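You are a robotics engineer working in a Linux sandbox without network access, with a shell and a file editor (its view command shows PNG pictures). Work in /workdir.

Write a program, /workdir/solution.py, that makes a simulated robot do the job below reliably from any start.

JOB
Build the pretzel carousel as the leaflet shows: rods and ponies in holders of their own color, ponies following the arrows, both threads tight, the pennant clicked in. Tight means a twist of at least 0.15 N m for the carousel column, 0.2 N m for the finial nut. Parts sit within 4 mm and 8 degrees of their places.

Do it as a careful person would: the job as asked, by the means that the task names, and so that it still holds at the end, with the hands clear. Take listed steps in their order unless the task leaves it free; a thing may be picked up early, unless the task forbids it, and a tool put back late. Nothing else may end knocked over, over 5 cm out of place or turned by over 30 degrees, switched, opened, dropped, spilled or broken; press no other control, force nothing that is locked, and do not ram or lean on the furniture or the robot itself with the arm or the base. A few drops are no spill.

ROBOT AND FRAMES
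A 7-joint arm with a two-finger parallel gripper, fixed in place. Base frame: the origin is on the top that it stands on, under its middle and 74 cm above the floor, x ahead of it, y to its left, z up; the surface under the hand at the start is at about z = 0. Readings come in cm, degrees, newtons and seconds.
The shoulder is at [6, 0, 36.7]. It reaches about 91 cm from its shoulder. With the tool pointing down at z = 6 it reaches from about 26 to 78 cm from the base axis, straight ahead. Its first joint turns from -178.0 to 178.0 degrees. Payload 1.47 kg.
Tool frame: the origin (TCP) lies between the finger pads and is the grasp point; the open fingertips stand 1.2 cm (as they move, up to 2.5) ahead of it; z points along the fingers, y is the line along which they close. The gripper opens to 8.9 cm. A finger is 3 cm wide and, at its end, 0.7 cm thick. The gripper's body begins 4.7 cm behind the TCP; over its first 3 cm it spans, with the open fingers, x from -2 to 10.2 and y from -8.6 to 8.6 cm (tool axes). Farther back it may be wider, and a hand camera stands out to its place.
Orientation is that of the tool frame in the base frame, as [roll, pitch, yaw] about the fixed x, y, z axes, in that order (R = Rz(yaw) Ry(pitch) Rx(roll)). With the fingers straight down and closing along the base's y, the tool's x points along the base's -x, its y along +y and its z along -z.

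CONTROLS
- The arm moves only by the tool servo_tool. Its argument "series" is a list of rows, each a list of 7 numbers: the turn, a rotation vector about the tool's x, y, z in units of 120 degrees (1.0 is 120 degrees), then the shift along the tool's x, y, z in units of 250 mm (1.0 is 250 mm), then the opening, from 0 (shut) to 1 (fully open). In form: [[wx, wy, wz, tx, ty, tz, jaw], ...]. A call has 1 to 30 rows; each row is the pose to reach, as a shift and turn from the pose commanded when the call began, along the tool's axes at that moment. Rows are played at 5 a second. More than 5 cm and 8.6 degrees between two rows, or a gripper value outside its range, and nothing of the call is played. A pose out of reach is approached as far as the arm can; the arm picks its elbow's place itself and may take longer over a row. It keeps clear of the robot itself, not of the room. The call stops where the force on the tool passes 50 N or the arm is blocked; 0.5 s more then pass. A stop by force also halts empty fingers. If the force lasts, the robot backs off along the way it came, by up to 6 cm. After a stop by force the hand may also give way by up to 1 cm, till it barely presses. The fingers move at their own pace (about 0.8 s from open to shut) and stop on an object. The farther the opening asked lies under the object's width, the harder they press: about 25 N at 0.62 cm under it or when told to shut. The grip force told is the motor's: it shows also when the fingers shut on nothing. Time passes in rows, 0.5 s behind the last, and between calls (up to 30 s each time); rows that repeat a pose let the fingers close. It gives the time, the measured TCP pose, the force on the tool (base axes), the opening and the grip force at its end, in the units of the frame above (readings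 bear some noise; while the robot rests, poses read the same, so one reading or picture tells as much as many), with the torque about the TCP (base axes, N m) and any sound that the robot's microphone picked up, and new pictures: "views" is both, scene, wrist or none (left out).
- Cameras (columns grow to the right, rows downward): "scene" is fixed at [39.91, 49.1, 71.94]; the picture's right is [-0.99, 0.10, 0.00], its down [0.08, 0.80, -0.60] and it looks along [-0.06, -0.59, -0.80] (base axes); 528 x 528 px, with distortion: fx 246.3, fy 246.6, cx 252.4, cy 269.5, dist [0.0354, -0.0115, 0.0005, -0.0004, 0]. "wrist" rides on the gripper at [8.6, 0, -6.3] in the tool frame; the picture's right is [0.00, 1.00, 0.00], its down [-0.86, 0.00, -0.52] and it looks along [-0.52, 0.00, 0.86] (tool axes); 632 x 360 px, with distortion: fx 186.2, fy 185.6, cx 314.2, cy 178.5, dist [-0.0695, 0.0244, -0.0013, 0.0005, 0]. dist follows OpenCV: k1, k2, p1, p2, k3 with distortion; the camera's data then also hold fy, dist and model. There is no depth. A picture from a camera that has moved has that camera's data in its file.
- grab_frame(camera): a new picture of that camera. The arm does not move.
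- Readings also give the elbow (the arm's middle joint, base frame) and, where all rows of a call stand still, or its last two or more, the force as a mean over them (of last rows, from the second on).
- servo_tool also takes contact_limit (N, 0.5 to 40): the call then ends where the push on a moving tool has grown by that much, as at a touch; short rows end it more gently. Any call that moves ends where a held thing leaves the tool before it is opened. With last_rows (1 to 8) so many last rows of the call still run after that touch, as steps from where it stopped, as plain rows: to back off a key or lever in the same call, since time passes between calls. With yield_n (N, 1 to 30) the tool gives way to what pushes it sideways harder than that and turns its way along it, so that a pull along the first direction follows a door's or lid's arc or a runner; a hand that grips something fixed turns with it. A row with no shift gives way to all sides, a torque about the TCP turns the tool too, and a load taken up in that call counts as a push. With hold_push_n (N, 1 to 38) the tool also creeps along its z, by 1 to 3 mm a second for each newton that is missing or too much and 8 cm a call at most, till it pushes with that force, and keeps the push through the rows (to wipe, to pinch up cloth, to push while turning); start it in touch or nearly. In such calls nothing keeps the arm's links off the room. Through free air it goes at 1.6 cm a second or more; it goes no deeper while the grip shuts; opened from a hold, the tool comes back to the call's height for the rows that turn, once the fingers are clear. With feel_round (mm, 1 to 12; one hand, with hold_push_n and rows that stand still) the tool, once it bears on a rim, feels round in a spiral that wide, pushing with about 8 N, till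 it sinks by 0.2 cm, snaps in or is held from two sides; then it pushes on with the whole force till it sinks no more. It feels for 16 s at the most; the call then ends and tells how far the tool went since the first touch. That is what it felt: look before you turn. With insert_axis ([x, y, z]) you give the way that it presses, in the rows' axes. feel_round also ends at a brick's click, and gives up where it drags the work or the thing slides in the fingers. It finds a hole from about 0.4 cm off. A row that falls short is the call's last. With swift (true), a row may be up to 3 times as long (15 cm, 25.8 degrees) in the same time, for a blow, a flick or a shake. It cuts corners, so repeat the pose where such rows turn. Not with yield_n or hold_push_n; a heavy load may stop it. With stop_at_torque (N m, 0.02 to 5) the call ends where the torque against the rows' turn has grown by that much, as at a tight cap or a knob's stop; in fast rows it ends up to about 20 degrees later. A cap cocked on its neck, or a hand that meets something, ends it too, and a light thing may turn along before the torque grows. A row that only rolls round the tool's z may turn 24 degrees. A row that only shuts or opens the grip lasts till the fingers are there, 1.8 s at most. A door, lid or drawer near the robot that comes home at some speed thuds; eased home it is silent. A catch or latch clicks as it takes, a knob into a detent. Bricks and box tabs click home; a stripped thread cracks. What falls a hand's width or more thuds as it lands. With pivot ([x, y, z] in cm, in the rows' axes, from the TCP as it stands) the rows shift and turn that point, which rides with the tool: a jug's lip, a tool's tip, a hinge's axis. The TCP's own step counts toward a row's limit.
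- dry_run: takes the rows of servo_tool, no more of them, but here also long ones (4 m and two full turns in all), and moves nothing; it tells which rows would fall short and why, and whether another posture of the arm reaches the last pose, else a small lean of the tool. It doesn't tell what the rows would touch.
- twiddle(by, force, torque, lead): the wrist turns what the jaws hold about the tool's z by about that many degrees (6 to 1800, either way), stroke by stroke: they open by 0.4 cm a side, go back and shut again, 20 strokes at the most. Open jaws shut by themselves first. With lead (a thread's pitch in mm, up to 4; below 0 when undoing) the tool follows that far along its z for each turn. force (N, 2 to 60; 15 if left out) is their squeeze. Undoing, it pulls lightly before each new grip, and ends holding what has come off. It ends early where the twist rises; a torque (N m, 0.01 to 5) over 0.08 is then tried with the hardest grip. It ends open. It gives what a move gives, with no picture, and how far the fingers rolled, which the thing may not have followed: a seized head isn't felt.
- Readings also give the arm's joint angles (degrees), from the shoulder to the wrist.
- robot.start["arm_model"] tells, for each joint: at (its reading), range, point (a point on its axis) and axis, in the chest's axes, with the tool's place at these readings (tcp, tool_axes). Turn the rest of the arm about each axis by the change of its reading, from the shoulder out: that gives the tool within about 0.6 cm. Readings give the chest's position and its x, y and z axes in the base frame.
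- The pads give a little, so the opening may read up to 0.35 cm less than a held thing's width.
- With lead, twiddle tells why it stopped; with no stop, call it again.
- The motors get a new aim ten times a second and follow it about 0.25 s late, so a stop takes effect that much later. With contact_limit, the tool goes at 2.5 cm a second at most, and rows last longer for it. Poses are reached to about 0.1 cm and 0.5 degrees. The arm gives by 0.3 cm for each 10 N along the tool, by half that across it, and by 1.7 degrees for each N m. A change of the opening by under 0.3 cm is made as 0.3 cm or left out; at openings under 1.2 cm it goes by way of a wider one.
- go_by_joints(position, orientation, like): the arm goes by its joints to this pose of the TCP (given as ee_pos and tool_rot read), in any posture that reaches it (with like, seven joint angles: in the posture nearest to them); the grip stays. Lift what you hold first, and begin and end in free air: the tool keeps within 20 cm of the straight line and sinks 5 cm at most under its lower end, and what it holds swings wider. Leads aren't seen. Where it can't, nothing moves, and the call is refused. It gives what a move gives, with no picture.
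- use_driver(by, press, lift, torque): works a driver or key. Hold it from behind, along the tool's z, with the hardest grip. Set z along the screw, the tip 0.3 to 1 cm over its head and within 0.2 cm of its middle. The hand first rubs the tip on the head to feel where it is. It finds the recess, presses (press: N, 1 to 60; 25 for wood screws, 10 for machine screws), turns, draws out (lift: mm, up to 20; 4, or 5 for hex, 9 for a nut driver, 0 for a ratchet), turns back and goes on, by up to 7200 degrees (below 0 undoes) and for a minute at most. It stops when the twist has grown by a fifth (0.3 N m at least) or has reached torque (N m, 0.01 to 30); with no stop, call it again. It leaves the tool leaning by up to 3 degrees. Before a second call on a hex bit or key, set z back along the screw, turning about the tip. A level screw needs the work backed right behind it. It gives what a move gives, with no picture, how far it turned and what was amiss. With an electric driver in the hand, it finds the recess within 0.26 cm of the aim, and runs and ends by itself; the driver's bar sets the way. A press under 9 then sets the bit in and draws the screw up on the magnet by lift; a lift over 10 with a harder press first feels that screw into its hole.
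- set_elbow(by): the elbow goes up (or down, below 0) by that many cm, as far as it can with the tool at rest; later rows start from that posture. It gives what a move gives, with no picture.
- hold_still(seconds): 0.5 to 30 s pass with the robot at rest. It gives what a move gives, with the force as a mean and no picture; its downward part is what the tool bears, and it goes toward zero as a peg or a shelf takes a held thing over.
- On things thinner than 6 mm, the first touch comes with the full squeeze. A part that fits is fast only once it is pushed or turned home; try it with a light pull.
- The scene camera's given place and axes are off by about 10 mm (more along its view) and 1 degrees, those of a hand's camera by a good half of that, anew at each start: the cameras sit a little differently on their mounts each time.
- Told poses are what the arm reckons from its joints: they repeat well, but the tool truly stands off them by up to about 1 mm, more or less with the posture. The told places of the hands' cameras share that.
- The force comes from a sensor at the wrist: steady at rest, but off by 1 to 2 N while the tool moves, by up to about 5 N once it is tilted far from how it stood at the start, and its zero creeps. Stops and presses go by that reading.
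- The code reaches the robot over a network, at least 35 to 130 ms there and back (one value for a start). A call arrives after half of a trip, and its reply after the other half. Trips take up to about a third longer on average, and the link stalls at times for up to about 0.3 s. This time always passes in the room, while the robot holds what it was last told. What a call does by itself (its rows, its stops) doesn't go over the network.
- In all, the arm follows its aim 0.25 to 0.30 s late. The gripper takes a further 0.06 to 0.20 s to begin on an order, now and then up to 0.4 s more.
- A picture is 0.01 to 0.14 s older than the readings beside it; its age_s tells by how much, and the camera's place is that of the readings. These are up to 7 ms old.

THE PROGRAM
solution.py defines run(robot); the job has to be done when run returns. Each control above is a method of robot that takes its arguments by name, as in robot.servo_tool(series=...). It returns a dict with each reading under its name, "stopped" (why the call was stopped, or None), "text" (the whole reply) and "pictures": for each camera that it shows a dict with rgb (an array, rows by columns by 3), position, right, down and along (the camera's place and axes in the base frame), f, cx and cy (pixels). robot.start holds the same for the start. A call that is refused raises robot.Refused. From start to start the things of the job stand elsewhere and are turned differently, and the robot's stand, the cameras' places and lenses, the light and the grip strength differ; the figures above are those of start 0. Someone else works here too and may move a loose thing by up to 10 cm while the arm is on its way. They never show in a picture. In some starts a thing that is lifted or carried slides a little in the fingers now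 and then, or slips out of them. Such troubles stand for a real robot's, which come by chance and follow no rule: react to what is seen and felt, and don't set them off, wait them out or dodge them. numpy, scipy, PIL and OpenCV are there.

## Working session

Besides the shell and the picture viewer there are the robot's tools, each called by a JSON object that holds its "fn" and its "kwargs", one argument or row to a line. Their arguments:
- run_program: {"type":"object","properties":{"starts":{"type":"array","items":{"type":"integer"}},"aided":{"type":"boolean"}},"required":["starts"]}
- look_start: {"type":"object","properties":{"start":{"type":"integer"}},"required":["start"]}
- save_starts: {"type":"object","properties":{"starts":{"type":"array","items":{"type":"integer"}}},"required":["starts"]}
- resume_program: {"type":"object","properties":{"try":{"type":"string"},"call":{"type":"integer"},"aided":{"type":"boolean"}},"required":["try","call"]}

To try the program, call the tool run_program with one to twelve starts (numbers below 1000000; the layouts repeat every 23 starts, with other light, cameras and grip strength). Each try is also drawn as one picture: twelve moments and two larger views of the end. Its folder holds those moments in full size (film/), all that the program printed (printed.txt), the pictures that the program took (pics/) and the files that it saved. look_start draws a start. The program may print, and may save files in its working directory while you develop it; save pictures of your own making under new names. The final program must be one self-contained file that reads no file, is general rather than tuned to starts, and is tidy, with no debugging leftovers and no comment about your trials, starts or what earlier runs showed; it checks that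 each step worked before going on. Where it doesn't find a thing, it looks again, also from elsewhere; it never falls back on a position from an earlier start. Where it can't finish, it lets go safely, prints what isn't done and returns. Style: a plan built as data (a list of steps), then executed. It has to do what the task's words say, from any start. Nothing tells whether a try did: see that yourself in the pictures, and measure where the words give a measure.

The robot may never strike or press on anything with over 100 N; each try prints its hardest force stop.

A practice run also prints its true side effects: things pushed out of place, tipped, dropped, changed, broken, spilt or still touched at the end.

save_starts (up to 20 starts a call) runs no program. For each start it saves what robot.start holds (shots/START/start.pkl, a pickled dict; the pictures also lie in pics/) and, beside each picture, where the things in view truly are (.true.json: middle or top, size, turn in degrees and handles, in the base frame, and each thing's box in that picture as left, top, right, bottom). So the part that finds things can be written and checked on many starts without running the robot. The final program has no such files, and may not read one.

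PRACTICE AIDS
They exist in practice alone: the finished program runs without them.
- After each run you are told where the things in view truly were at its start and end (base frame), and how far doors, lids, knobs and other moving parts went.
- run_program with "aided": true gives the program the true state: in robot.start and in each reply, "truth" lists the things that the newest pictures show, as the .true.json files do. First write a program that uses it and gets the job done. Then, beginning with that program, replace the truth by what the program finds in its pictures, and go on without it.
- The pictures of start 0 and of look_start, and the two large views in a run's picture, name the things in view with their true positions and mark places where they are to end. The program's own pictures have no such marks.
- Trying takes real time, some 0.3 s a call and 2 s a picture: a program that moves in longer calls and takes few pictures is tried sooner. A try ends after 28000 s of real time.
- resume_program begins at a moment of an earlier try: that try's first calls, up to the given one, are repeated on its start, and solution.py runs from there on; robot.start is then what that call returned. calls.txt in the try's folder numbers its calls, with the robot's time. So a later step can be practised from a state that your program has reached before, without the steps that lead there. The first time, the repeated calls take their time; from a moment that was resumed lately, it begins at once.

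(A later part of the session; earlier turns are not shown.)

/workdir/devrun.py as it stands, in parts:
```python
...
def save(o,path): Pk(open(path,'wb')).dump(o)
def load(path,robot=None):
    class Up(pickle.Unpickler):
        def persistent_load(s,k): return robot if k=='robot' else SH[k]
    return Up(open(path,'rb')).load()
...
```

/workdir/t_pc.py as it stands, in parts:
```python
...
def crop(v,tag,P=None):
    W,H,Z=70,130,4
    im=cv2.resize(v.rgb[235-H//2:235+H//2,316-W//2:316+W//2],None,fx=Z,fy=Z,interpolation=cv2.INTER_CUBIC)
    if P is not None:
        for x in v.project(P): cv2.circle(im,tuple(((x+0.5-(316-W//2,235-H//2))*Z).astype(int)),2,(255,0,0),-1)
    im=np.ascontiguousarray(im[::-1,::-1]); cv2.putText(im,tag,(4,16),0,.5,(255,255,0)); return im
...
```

View /workdir/v/a.png

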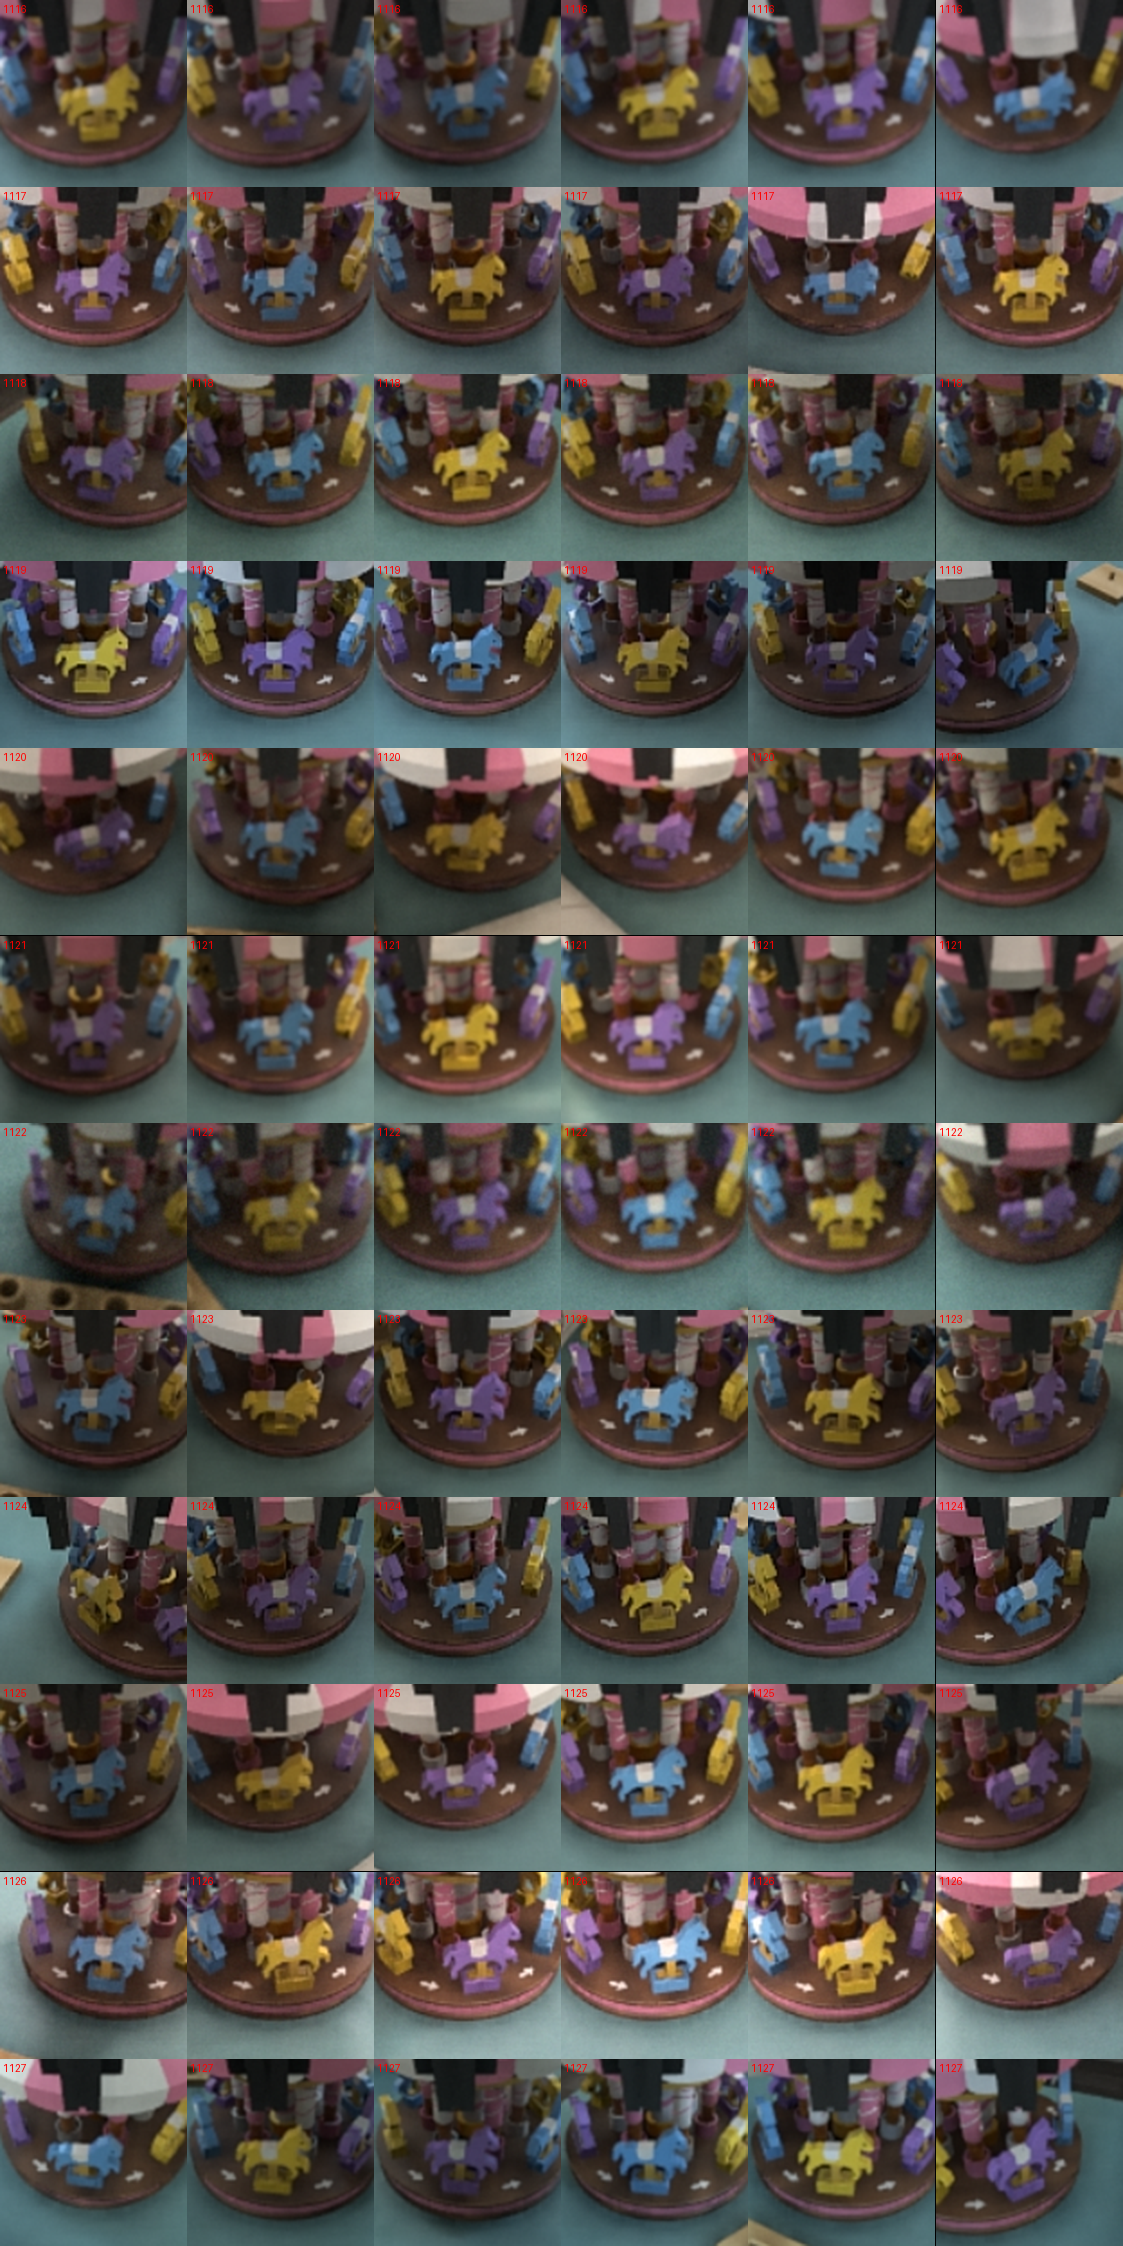

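```bash
cd /workdir && cat src/n_hands.py
```

```text
# ---------------------------------------------------------------- taking and putting

TOUCH = 3.0
BUMP = 7.0
NUDGES = [(0, 0, 0), (0.13, 0, 0), (-0.13, 0, 0), (0, 0.13, 0), (0, -0.13, 0), (0.24, 0, 0), (-0.24, 0, 0)]


class Hands:
    """Takes things and puts them in their seats, by sight and by touch."""

    def __init__(self, eyes, planner):
        self.eyes, self.planner, self.mover, self.arm = eyes, planner, eyes.mover, eyes.arm
        self.grip, self.misses, self.last_aim, self.way_back = Grip(np.eye(4), 0, 0), 0, np.eye(4), []

    def checked(self, goal):
        """The goal, provided it is near enough to the one that was planned for."""
        if norm((goal - self.last_aim)[:3, 3]) > 1.2 or turn_between(goal, self.last_aim) > 9:
            raise Trouble("things don't stand as planned")
        return goal

    def come_down(self, stance, aim):
        """Follows a stance's path down to its gate, toward the tool pose that aim() makes out; gives that pose."""
        tool, gate, clear = stance.path
        self.last_aim = tool
        if not self.mover.go(clear, stance.posture):
            raise NoWay("there is no free way")
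        lift, out = (gate - tool)[:3, 3], (clear - gate)[:3, 3]
        self.way_back = [clear[:3, 3]]
        for offset in (lift + out * np.clip((3.5 - lift[2]) / norm(out), 0, 1), lift):
            goal = self.checked(aim())
            self.mover.approach(shifted(goal, offset), goal, BUMP)
            if norm((self.arm.T - shifted(goal, offset))[:3, 3]) > 1.2:
                raise Trouble("something is in the way")
        self.way_back.insert(0, goal[:3, 3] + lift)
        return goal

    def withdraw(self):
        """Goes back the way the hand came; where the arm is in its own way, with the elbow set anew."""
        while self.way_back:
            goal = frame(self.way_back.pop(0), self.arm.asked[:3, :3])
            for rise in (0, 0, 6, -12):
                if rise:
                    with contextlib.suppress(Trouble):
                        self.arm.call("set_elbow", self.arm.asked, by=rise)
                if self.arm.slide(goal, 1.2) or self.arm.reading["stopped"]:
                    break

    def enclose(self, thing, grip, stance):
        """Brings the open fingers round a thing."""
        def aim():
            self.eyes.track(thing, [self.eyes.look()])
            return thing.T @ grip.pose

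        self.arm.set_jaws(grip.opening)
        goal = self.come_down(stance, aim)
        if not self.arm.slide(goal, 0.4, contact_limit=TOUCH + 1) and norm((self.arm.T - goal)[:3, 3]) > 0.25 + grip.brush:
            raise Trouble(f"the fingers don't get round the {thing}", thing)
        self.grip = grip

    def holds(self):
        return abs(self.arm.width - self.grip.width) < 0.45 and self.arm.reading["gripper_force"] > 3

    def shut(self, thing):
        self.arm.set_jaws(self.grip.width - thing.shape.squeeze)
        if not self.holds():
            raise Missing(thing)

    def take(self, thing, grip, stance):
        self.enclose(thing, grip, stance)
        if thing.shape is PENNANT and not thing.seat:
            self.arm.slide(shifted(self.arm.T, -0.7 * UP), 0.1, contact_limit=TOUCH)
        unloaded = self.arm.force[2]
        self.shut(thing)
        gripped = self.arm.T
        if thing.host and thing.host.shape is TRAY:
            self.arm.slide(frame(self.way_back[0], self.arm.asked[:3, :3]), 1.2)
            if unloaded - self.arm.force[2] > 1.15:
                self.arm.slide(gripped, 0.4, contact_limit=BUMP)
                raise Trouble(f"the {thing} is stuck in the {thing.host}", thing)
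        off = untwist(inv(gripped) @ thing.T @ grip.pose) * (1, 0, 1, 0, 1, 0)
        thing.put(twist(off) @ inv(grip.pose) @ flat(0, 0, grip.swivel), self.arm, thing.rest)
        self.misses = 0
        self.withdraw()
        self.check_hold(thing)

    def drag(self, thing, move):
        """Draws a thing along the table under the shut fingertips, and looks at it anew."""
        stroke = (move.seat.pose - thing.T)[:3, 3]
        self.enclose(thing, move.grip, move.stances[0])
        self.press(TOUCH + 1, 1.5)
        self.arm.slide(shifted(self.arm.asked, stroke), 0.5, contact_limit=2 * BUMP)
        self.way_back.insert(0, self.arm.T[:3, 3] + 1.5 * UP)
        thing.lay(shifted(thing.T, stroke))
        self.withdraw()
        self.eyes.locate(thing, [])

    def check_hold(self, thing):
        if not self.holds():
            raise Missing(thing)

    def height_over(self, goal):
        return (self.arm.T - goal)[2, 3]

    def touch_down(self, thing, goal, depth):
        """Goes down till the held thing bears; tells whether that is near the goal."""
        for push, pace in ((TOUCH, 0.1 if thing.shape is PONY else 0.25), (TOUCH + 1, 0.1)):
            if self.arm.slide(shifted(goal, -UP), pace, contact_limit=push):
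                raise Trouble(f"nothing bears the {thing}")
            self.check_hold(thing)
            if self.height_over(goal) < depth / 2:
                return True
        return False

    def poke_round(self, thing, aim, seat):
        """Lifts the held thing off the rim and tries places close by; tells whether it went in."""
        for nudge in NUDGES:
            self.arm.slide(shifted(self.arm.asked, 0.5 * UP))
            target = shifted(self.checked(aim()), seat_pose(seat)[:3, :3] @ nudge)
            self.arm.slide(shifted(target, max(self.height_over(target), seat.depth + 0.3) * UP), contact_limit=BUMP)
            if self.touch_down(thing, target, seat.depth):
                return True
        return False

    def rock(self, thing, angle):
        """Eases the held thing a little and tips it about its foot, in the plane of the pads."""
        foot = frame(thing.T[:3, 3], self.arm.T[:3, :3])
        tipped = foot @ frame(R=rot("y", angle)) @ inv(foot) @ self.arm.T
        self.arm.slide(shifted(tipped, 0.1 * UP), turn=2, contact_limit=BUMP)

    def reckon_aside(self, thing, distance, toward):
        """Notes that the held thing stands farther to one side than it seemed."""
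        thing.local = inv(self.arm.T) @ shifted(thing.T, polar(distance, heading(toward)))

    def feel_round(self, thing, aim, seat):
        """Rubs the held thing round on the rim; tells whether it went in, though it may have slid in the fingers.
        The pennant may stand askew between the pads and jam, so it is also tried tipped both ways; it may also
        drop off the outside of its narrow rim."""
        goal, start = aim(), self.arm.T
        for angle in (0, 5, -10):
            if angle and thing.shape is PENNANT:
                self.rock(thing, angle)
            before = self.arm.T
            self.arm.play([np.zeros(6)] * 3, hold_push_n=5, feel_round=4, insert_axis=(-self.arm.T[2, :3]).tolist())
            self.check_hold(thing)
            went, too_low = (self.arm.T - before)[:2, 3], self.height_over(start) < -1.15 or self.height_over(goal) < -0.5
            if thing.shape is PENNANT and too_low and norm(went) > 0.25:
                self.reckon_aside(thing, 1 - norm(went), went)
                return False
            if self.height_over(goal) < (1.8 if thing.shape in SLIM and self.arm.reading["stopped"] else seat.depth / 2):
                return True
        return False

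    def lower(self, thing, seat, stance):
        """Lets the held thing down till it bears in the seat; gives its turn there."""
        turn = min(seat.turns, key=lambda turn: turn_between(seat_pose(seat, turn) @ inv(thing.local), stance.path[0]))

        def goal():
            return seat_pose(seat, turn) @ inv(thing.local)

        def aim():
            self.check_hold(thing)
            views = [self.eyes.look()]
            self.eyes.track_in_hand(thing, views)
            if seat.host and seat.host.shape in CARRIERS:
                self.eyes.track(seat.host, views, seat_pose(seat)[:3, 3])
            return shifted(goal(), self.eyes.hole_offset(seat, views))

        if seat.host and thing.shape in (GUIDE, CANOPY):
            self.eyes.track(seat.host, self.eyes.views_of(seat.host.T[:3, 3], 38, lean=0))
        self.come_down(stance, aim)
        if not self.touch_down(thing, goal(), seat.depth) and self.height_over(aim()) > (seat.depth / 2 if seat.host else 2.5):
            search = self.poke_round if thing.shape is PONY else self.feel_round
            if not (seat.host and search(thing, aim, seat)):
                raise Trouble(f"the {thing} doesn't go in", seat.host)
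        return turn

    def let_go(self, thing, seat, turn):
        thing.settle(seat, turn)
        self.arm.set_jaws(self.grip.opening)
        self.withdraw()

    def lay_down(self, thing):
        """Lays the held thing on the bare table, however it is held."""
        if not self.mover.go_to_any(self.planner.lay_downs(thing, self.mover.riders(), self.arm.joints), ESCAPES):
            raise NoWay(f"there is no place for the {thing}")
        self.last_aim, self.way_back = self.arm.T, [self.arm.T[:3, 3] + 2 * UP]
        self.release_below()

    def release_below(self):
        """Goes straight down till the hand or its load bears, lets go there and withdraws."""
        self.arm.slide(shifted(self.arm.T, -self.arm.T[2, 3] * UP), 0.4, contact_limit=TOUCH)
        self.arm.slide(shifted(self.arm.T, (0.15 if self.holds() else 1.5) * UP))
        self.arm.set_jaws(self.grip.opening)
        for thing in self.arm.guests[:]:
            thing.lay(thing.T)
        self.withdraw()

    def plan_put_down(self, thing, seat):
        return self.planner.put_down(thing, self.grip._replace(pose=inv(thing.local)), seat, self.arm.joints, self.misses)

    def bring(self, thing, seat):
        """Takes a thing to its seat, by way of other places where it needs a new grip. Ends with it still held."""
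        self.set_aside(keep=thing)
        for _ in range(6):
            if thing.held:
                move = self.plan_put_down(thing, seat)
            else:
                move = self.planner.opening_move(thing, seat, self.arm.joints)
                if not move:
                    break
                if not move.grip.width:
                    self.drag(thing, move)
                    continue
                self.take(thing, move.grip, move.stances[0])
            if move and move.seat is seat:
                return self.lower(thing, seat, move.stances[-1])
            self.put_away(thing, move)
        raise NoWay(f"no grip serves for the {thing}", None if thing.host else thing)

    def put_away(self, thing, move):
        """Puts the held thing into the move's seat, or on the table where there is none; there it is looked at anew."""
        if move and move.seat:
            self.let_go(thing, move.seat, self.lower(thing, move.seat, move.stances[-1]))
        else:
            self.lay_down(thing)
        if not thing.host:
            self.eyes.locate(thing, [])

    def set_aside(self, keep=None):
        """Frees the hand of what it holds."""
        for thing in [thing for thing in self.arm.guests if thing is not keep]:
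            self.put_away(thing, self.plan_put_down(thing, None))

    def back_out(self):
        """Breaks off what the hand was at; gives the thing that has left it, if one has."""
        dropped = None if self.holds() else next(iter(self.arm.guests), None)
        if self.arm.asked_width < self.grip.width and (dropped or not self.arm.guests):
            self.arm.set_jaws(self.grip.opening)
        if not dropped:
            self.planner.failed.append(self.last_aim)
            self.misses += 1
        self.withdraw()
        return dropped

    def press(self, force, most, done=lambda: False):
        """Pushes straight down, bit by bit, till done, or till the force or the longest way is reached."""
        start, zero = self.arm.T, self.arm.force[2]
        step = np.r_[-0.1 * start[2, :3], np.zeros(3)]
        for _ in range(25):
            if done() or self.arm.force[2] - zero > force or (start - self.arm.T)[2, 3] > most:
                break
            self.arm.play([step, step])

    def wrench(self, thing, enough):
        """Turns the enclosed thing clockwise about its axis till the twist is enough; gives the twist that was felt."""
        def twist_now():
            lever = (self.arm.T - thing.T)[:3, 3] / 100
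            return self.arm.reading["torque"][2] + np.cross(lever, self.arm.force)[2]

        def twist_at_rest():
            self.arm.play([np.zeros(6)])
            return twist_now()

        zero, felt = np.mean([twist_at_rest() for _ in range(4)]), [0.0, 0.0]
        self.shut(thing)
        start = shifted(self.arm.T, -0.1 * UP)
        for pose in self.planner.sweep(thing, start, self.arm.joints, self.grip.opening):
            self.arm.slide(pose, turn=1.6)
            felt.append(twist_now() - zero)
            if sorted(felt)[-2] > enough:
                break
        self.arm.set_jaws(self.grip.opening)
        self.arm.slide(shifted(start, 0.1 * UP))
        return sorted(felt)[-2]
```

```bash
cd /workdir && python3 - <<'E'
import glob,json
from PIL import Image,ImageDraw
d='runs/074_start1122'
calls=[l.split() for l in open(d+'/calls.txt') if l[0].isdigit()]
g=[c for c in calls if c[3]=='grab_frame']
fs=sorted(glob.glob(d+'/pics/*_wrist.png'),key=lambda f:int(f.split('/')[-1].split('_')[0]))
print(len(g),len(fs),fs[0],fs[-1])
off=len(fs)-len(g)
sel=[(c,fs[i+off]) for i,c in enumerate(g) if 838<=int(c[0])<=896]
M=Image.new('RGB',(4*420,4*240))
for k,(c,f) in enumerate(sel[:16]):
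    j=json.load(open(f[:-4]+'.json'))
    print(c,f.split('/')[-1],[round(x,1) for x in j['position']],[round(x,2) for x in j['along']])
    im=Image.open(f).convert('RGB').crop((316-160,100,316+160,283)).resize((420,240),Image.LANCZOS)
    ImageDraw.Draw(im).text((3,3),c[0],fill=(255,0,0)); M.paste(im,(k%4*420,k//4*240))
M.save('v/a.png')
E
```

```text
214 215 runs/074_start1122/pics/000_wrist.png runs/074_start1122/pics/1024_wrist.png
['840', '1550.8', 's', 'grab_frame'] 902_wrist.png [75.1, 27.1, 31.4] [-0.12, -0.25, -0.96]
['842', '1556.5', 's', 'grab_frame'] 904_wrist.png [75.0, 27.2, 19.5] [-0.12, -0.25, -0.96]
['849', '1567.6', 's', 'grab_frame'] 911_wrist.png [60.2, 16.4, 24.4] [0.09, -0.5, -0.86]
['852', '1571.9', 's', 'grab_frame'] 914_wrist.png [41.0, 3.4, 39.1] [-0.14, -0.24, -0.96]
['854', '1573.9', 's', 'grab_frame'] 916_wrist.png [41.0, 3.2, 36.7] [-0.14, -0.24, -0.96]
['861', '1587.5', 's', 'grab_frame'] 923_wrist.png [40.9, 3.2, 39.1] [-0.14, -0.24, -0.96]
['865', '1591.3', 's', 'grab_frame'] 928_wrist.png [41.8, 40.1, 24.5] [0.26, -0.45, -0.86]
['867', '1597.0', 's', 'grab_frame'] 930_wrist.png [41.7, 40.0, 12.7] [0.26, -0.45, -0.86]
['876', '1613.1', 's', 'grab_frame'] 939_wrist.png [48.9, 18.2, 25.0] [-0.09, 0.51, -0.85]
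['878', '1616.5', 's', 'grab_frame'] 941_wrist.png [57.2, 41.9, 25.1] [-0.39, -0.33, -0.86]
['880', '1619.9', 's', 'grab_frame'] 943_wrist.png [32.5, 37.4, 25.1] [0.49, -0.18, -0.85]
['883', '1624.8', 's', 'grab_frame'] 946_wrist.png [41.5, 39.6, 24.5] [0.26, -0.45, -0.86]
['885', '1630.5', 's', 'grab_frame'] 948_wrist.png [41.3, 39.7, 12.7] [0.26, -0.45, -0.86]
['893', '1642.0', 's', 'grab_frame'] 956_wrist.png [33.4, 5.0, 33.3] [0.26, -0.45, -0.86]
['895', '1643.5', 's', 'grab_frame'] 958_wrist.png [33.4, 5.2, 32.2] [0.26, -0.45, -0.86]
```

View /workdir/v/a.png

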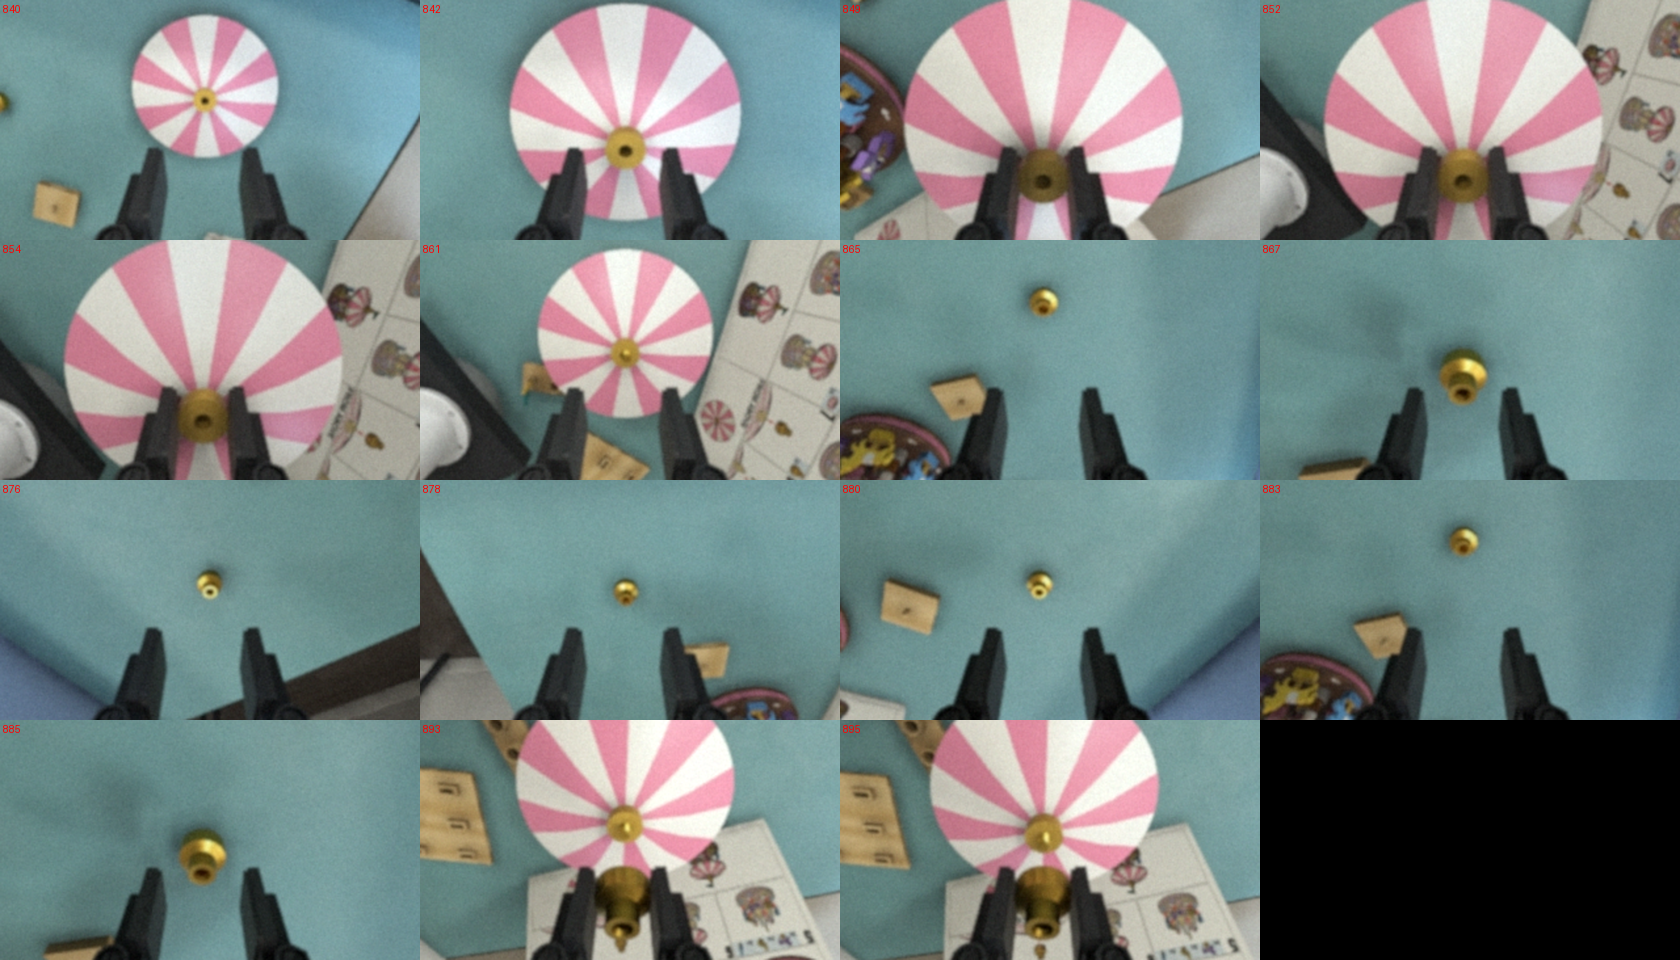

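```bash
cd /workdir && cat sol_peek.py; cp sol_peek.py solution.py
```

```text
import pickle, sys
sys.path.insert(0, '/workdir')
import dev
def run(robot):
    print(robot.start["text"][:900])
    pickle.dump(dict(robot.start), open('start.pkl', 'wb'))
    robot.grab_frame(camera="scene"); robot.grab_frame(camera="wrist")
```

{"fn": "resume_program", "kwargs": {
  "try": "074_start1122",
  "call": 871,
  "aided": true
}}

```text
start 1122: the program ran to its end; ended at 1605 s after 2 calls; force stops 0; side effects: cr finial is still touched; picture: runs/075_start1122/film.png
truly, at the start (base frame, cm): carousel base middle [37.8, -2.5, 2.1], turned -135.0 degrees; rod guide middle [53.1, 8.2, 1.0], turned -153.0 degrees; pink pretzel rod middle [22.0, -6.1, 7.4], turned 49.0 degrees; white pretzel rod middle [30.6, -13.5, 7.4], turned 49.0 degrees; pink pretzel rod middle [24.9, -8.6, 7.4], turned 49.0 degrees; white pretzel rod middle [33.5, -16.0, 7.4], turned 49.0 degrees; pink pretzel rod middle [27.8, -11.0, 7.4], turned 49.0 degrees; white pretzel rod middle [36.4, -18.5, 7.4], turned 49.0 degrees; blue pony middle [17.9, -18.9, 4.0], turned -156.0 degrees; yellow pony middle [20.3, -24.4, 4.0], turned -156.0 degrees; purple pony middle [22.7, -29.9, 4.0], turned -156.0 degrees; blue pony middle [10.0, -22.3, 4.0], turned -156.0 degrees; yellow pony middle [12.4, -27.8, 4.0], turned -156.0 degrees; purple pony middle [14.8, -33.3, 4.0], turned -156.0 degrees; striped canopy middle [72.3, 21.2, 2.9], turned -14.0 degrees; carousel column middle [22.2, 5.1, 1.1], turned -152.0 degrees
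truly, at the end (base frame, cm): carousel base middle [37.8, -2.4, 2.1], turned -135.0 degrees; rod guide middle [37.8, -2.5, 11.4], turned -135.0 degrees; pink pretzel rod middle [41.6, -1.4, 8.8], turned 75.0 degrees; white pretzel rod middle [40.6, -5.3, 8.8], turned 75.0 degrees; pink pretzel rod middle [36.7, -6.3, 8.8], turned -60.0 degrees; white pretzel rod middle [33.9, -3.5, 8.8], turned 90.0 degrees; pink pretzel rod middle [35.0, 0.3, 8.8], turned 165.0 degrees; blue pony middle [11.3, -34.6, 1.6], turned -55.0 degrees; yellow pony middle [39.7, -9.6, 5.6], turned 15.0 degrees; purple pony middle [44.9, -4.4, 5.6], turned 75.0 degrees; yellow pony middle [35.9, 4.7, 5.6], turned -165.0 degrees; purple pony middle [30.6, -0.5, 5.6], turned -105.0 degrees; striped canopy middle [72.3, 21.0, 2.9], turned -14.0 degrees; carousel column middle [37.8, -2.4, 11.2], turned -58.0 degrees; finial nut middle [46.2, 32.5, 1.4], turned 97.0 degrees; pennant middle [17.6, -4.7, 3.3], turned -131.0 degrees
time: 1605.2
ee_pos: [46.21, 32.57, 4.07]
tool_rot: [179.8, 0.0, 119.9]
contact_force: [-0.2, 0.6, 0.2]
torque: [-0.12, -0.01, 0.01]
gripper_width: 1.48
gripper_force: 26.8
joint angles: [36.5, 38.6, 2.3, 116.0, -3.3, 25.3, -78.5]
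elbow: [23.8, 13.5, 56.29]
joints allow a turn about the tool's z of: [300.0, -130.0]
chest position: [-0.0, -0.0, 36.69]
chest axes: [[1.0, 0.0, 0.0], [0.0, 1.0, 0.0], [0.0, 0.0, 1.0]]
stopped in row 2: the held thing left the tool; the commanded pose is now the measured one
```

```bash
cd /workdir; grep -l "passed its limit" runs/*/printed.txt | head -20; grep -h -A1 "passed its limit" runs/0[4-7]*/printed.txt | cut -c1-160 | head -40; grep -c "finial nut is not where" runs/0[67]*/printed.txt | grep -v ":0"
```

```text
runs/033_start19/printed.txt
runs/040_start20/printed.txt
runs/071_start1088/printed.txt
runs/074_start1122/printed.txt
seat the blue pony: the arm was stopped on its way: the force on the tool passed its limit at 81 N (the readings are from after the stop); the commanded pose is
not done: seat the blue pony
--
warning: stopped in row 2: the force on the tool passed its limit at 50 N (the readings are from after the stop); the commanded pose is now the measured one
done: click in the pennant
--
warning: stopped in row 2: the force on the tool passed its limit at 77 N (the readings are from after the stop); the commanded pose is now the measured one
screw on the finial nut: the finial nut is not where it was
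runs/061_start1060/printed.txt:1
runs/061_start1067/printed.txt:1
runs/065_start2318/printed.txt:1
runs/067_start1072/printed.txt:1
runs/067_start1076/printed.txt:1
runs/069_start1066/printed.txt:1
runs/074_start1122/printed.txt:1
runs/074_start1124/printed.txt:1
```

{"fn": "resume_program", "kwargs": {
  "try": "074_start1122",
  "call": 873,
  "aided": true
}}

```text
start 1122: the program ran to its end; ended at 1610 s after 2 calls; force stops 0; side effects: cr finial is still touched; picture: runs/076_start1122/film.png
truly, at the start (base frame, cm): carousel base middle [37.8, -2.5, 2.1], turned -135.0 degrees; rod guide middle [53.1, 8.2, 1.0], turned -153.0 degrees; pink pretzel rod middle [22.0, -6.1, 7.4], turned 49.0 degrees; white pretzel rod middle [30.6, -13.5, 7.4], turned 49.0 degrees; pink pretzel rod middle [24.9, -8.6, 7.4], turned 49.0 degrees; white pretzel rod middle [33.5, -16.0, 7.4], turned 49.0 degrees; pink pretzel rod middle [27.8, -11.0, 7.4], turned 49.0 degrees; white pretzel rod middle [36.4, -18.5, 7.4], turned 49.0 degrees; blue pony middle [17.9, -18.9, 4.0], turned -156.0 degrees; yellow pony middle [20.3, -24.4, 4.0], turned -156.0 degrees; purple pony middle [22.7, -29.9, 4.0], turned -156.0 degrees; blue pony middle [10.0, -22.3, 4.0], turned -156.0 degrees; yellow pony middle [12.4, -27.8, 4.0], turned -156.0 degrees; purple pony middle [14.8, -33.3, 4.0], turned -156.0 degrees; striped canopy middle [72.3, 21.2, 2.9], turned -14.0 degrees; carousel column middle [22.2, 5.1, 1.1], turned -152.0 degrees
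truly, at the end (base frame, cm): carousel base middle [37.8, -2.4, 2.1], turned -135.0 degrees; rod guide middle [37.8, -2.5, 11.4], turned -135.0 degrees; pink pretzel rod middle [41.6, -1.4, 8.8], turned 75.0 degrees; white pretzel rod middle [40.6, -5.3, 8.8], turned 75.0 degrees; pink pretzel rod middle [36.7, -6.3, 8.8], turned -60.0 degrees; white pretzel rod middle [33.9, -3.5, 8.8], turned 90.0 degrees; pink pretzel rod middle [35.0, 0.3, 8.8], turned 165.0 degrees; white pretzel rod middle [38.8, 1.4, 8.8], turned 75.0 degrees; blue pony middle [11.3, -34.6, 1.6], turned -55.0 degrees; yellow pony middle [39.7, -9.6, 5.6], turned 15.0 degrees; purple pony middle [44.9, -4.4, 5.6], turned 75.0 degrees; blue pony middle [43.0, 2.8, 5.6], turned 135.0 degrees; yellow pony middle [35.9, 4.7, 5.6], turned -165.0 degrees; purple pony middle [30.6, -0.5, 5.6], turned -105.0 degrees; striped canopy middle [72.3, 21.0, 2.9], turned -14.0 degrees; carousel column middle [37.8, -2.4, 11.2], turned -58.0 degrees
time: 1609.4
ee_pos: [46.27, 32.54, 18.43]
tool_rot: [179.8, -0.1, 119.9]
contact_force: [0.0, 0.6, -0.9]
torque: [-0.09, 0.0, 0.01]
gripper_width: 1.48
gripper_force: 26.8
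joint angles: [34.3, 19.8, 4.8, 116.7, -2.3, 43.5, -79.3]
elbow: [18.0, 8.7, 62.49]
joints allow a turn about the tool's z of: [290.0, -130.0]
chest position: [-0.0, -0.0, 36.69]
chest axes: [[1.0, 0.0, 0.0], [0.0, 1.0, 0.0], [0.0, 0.0, 1.0]]
```

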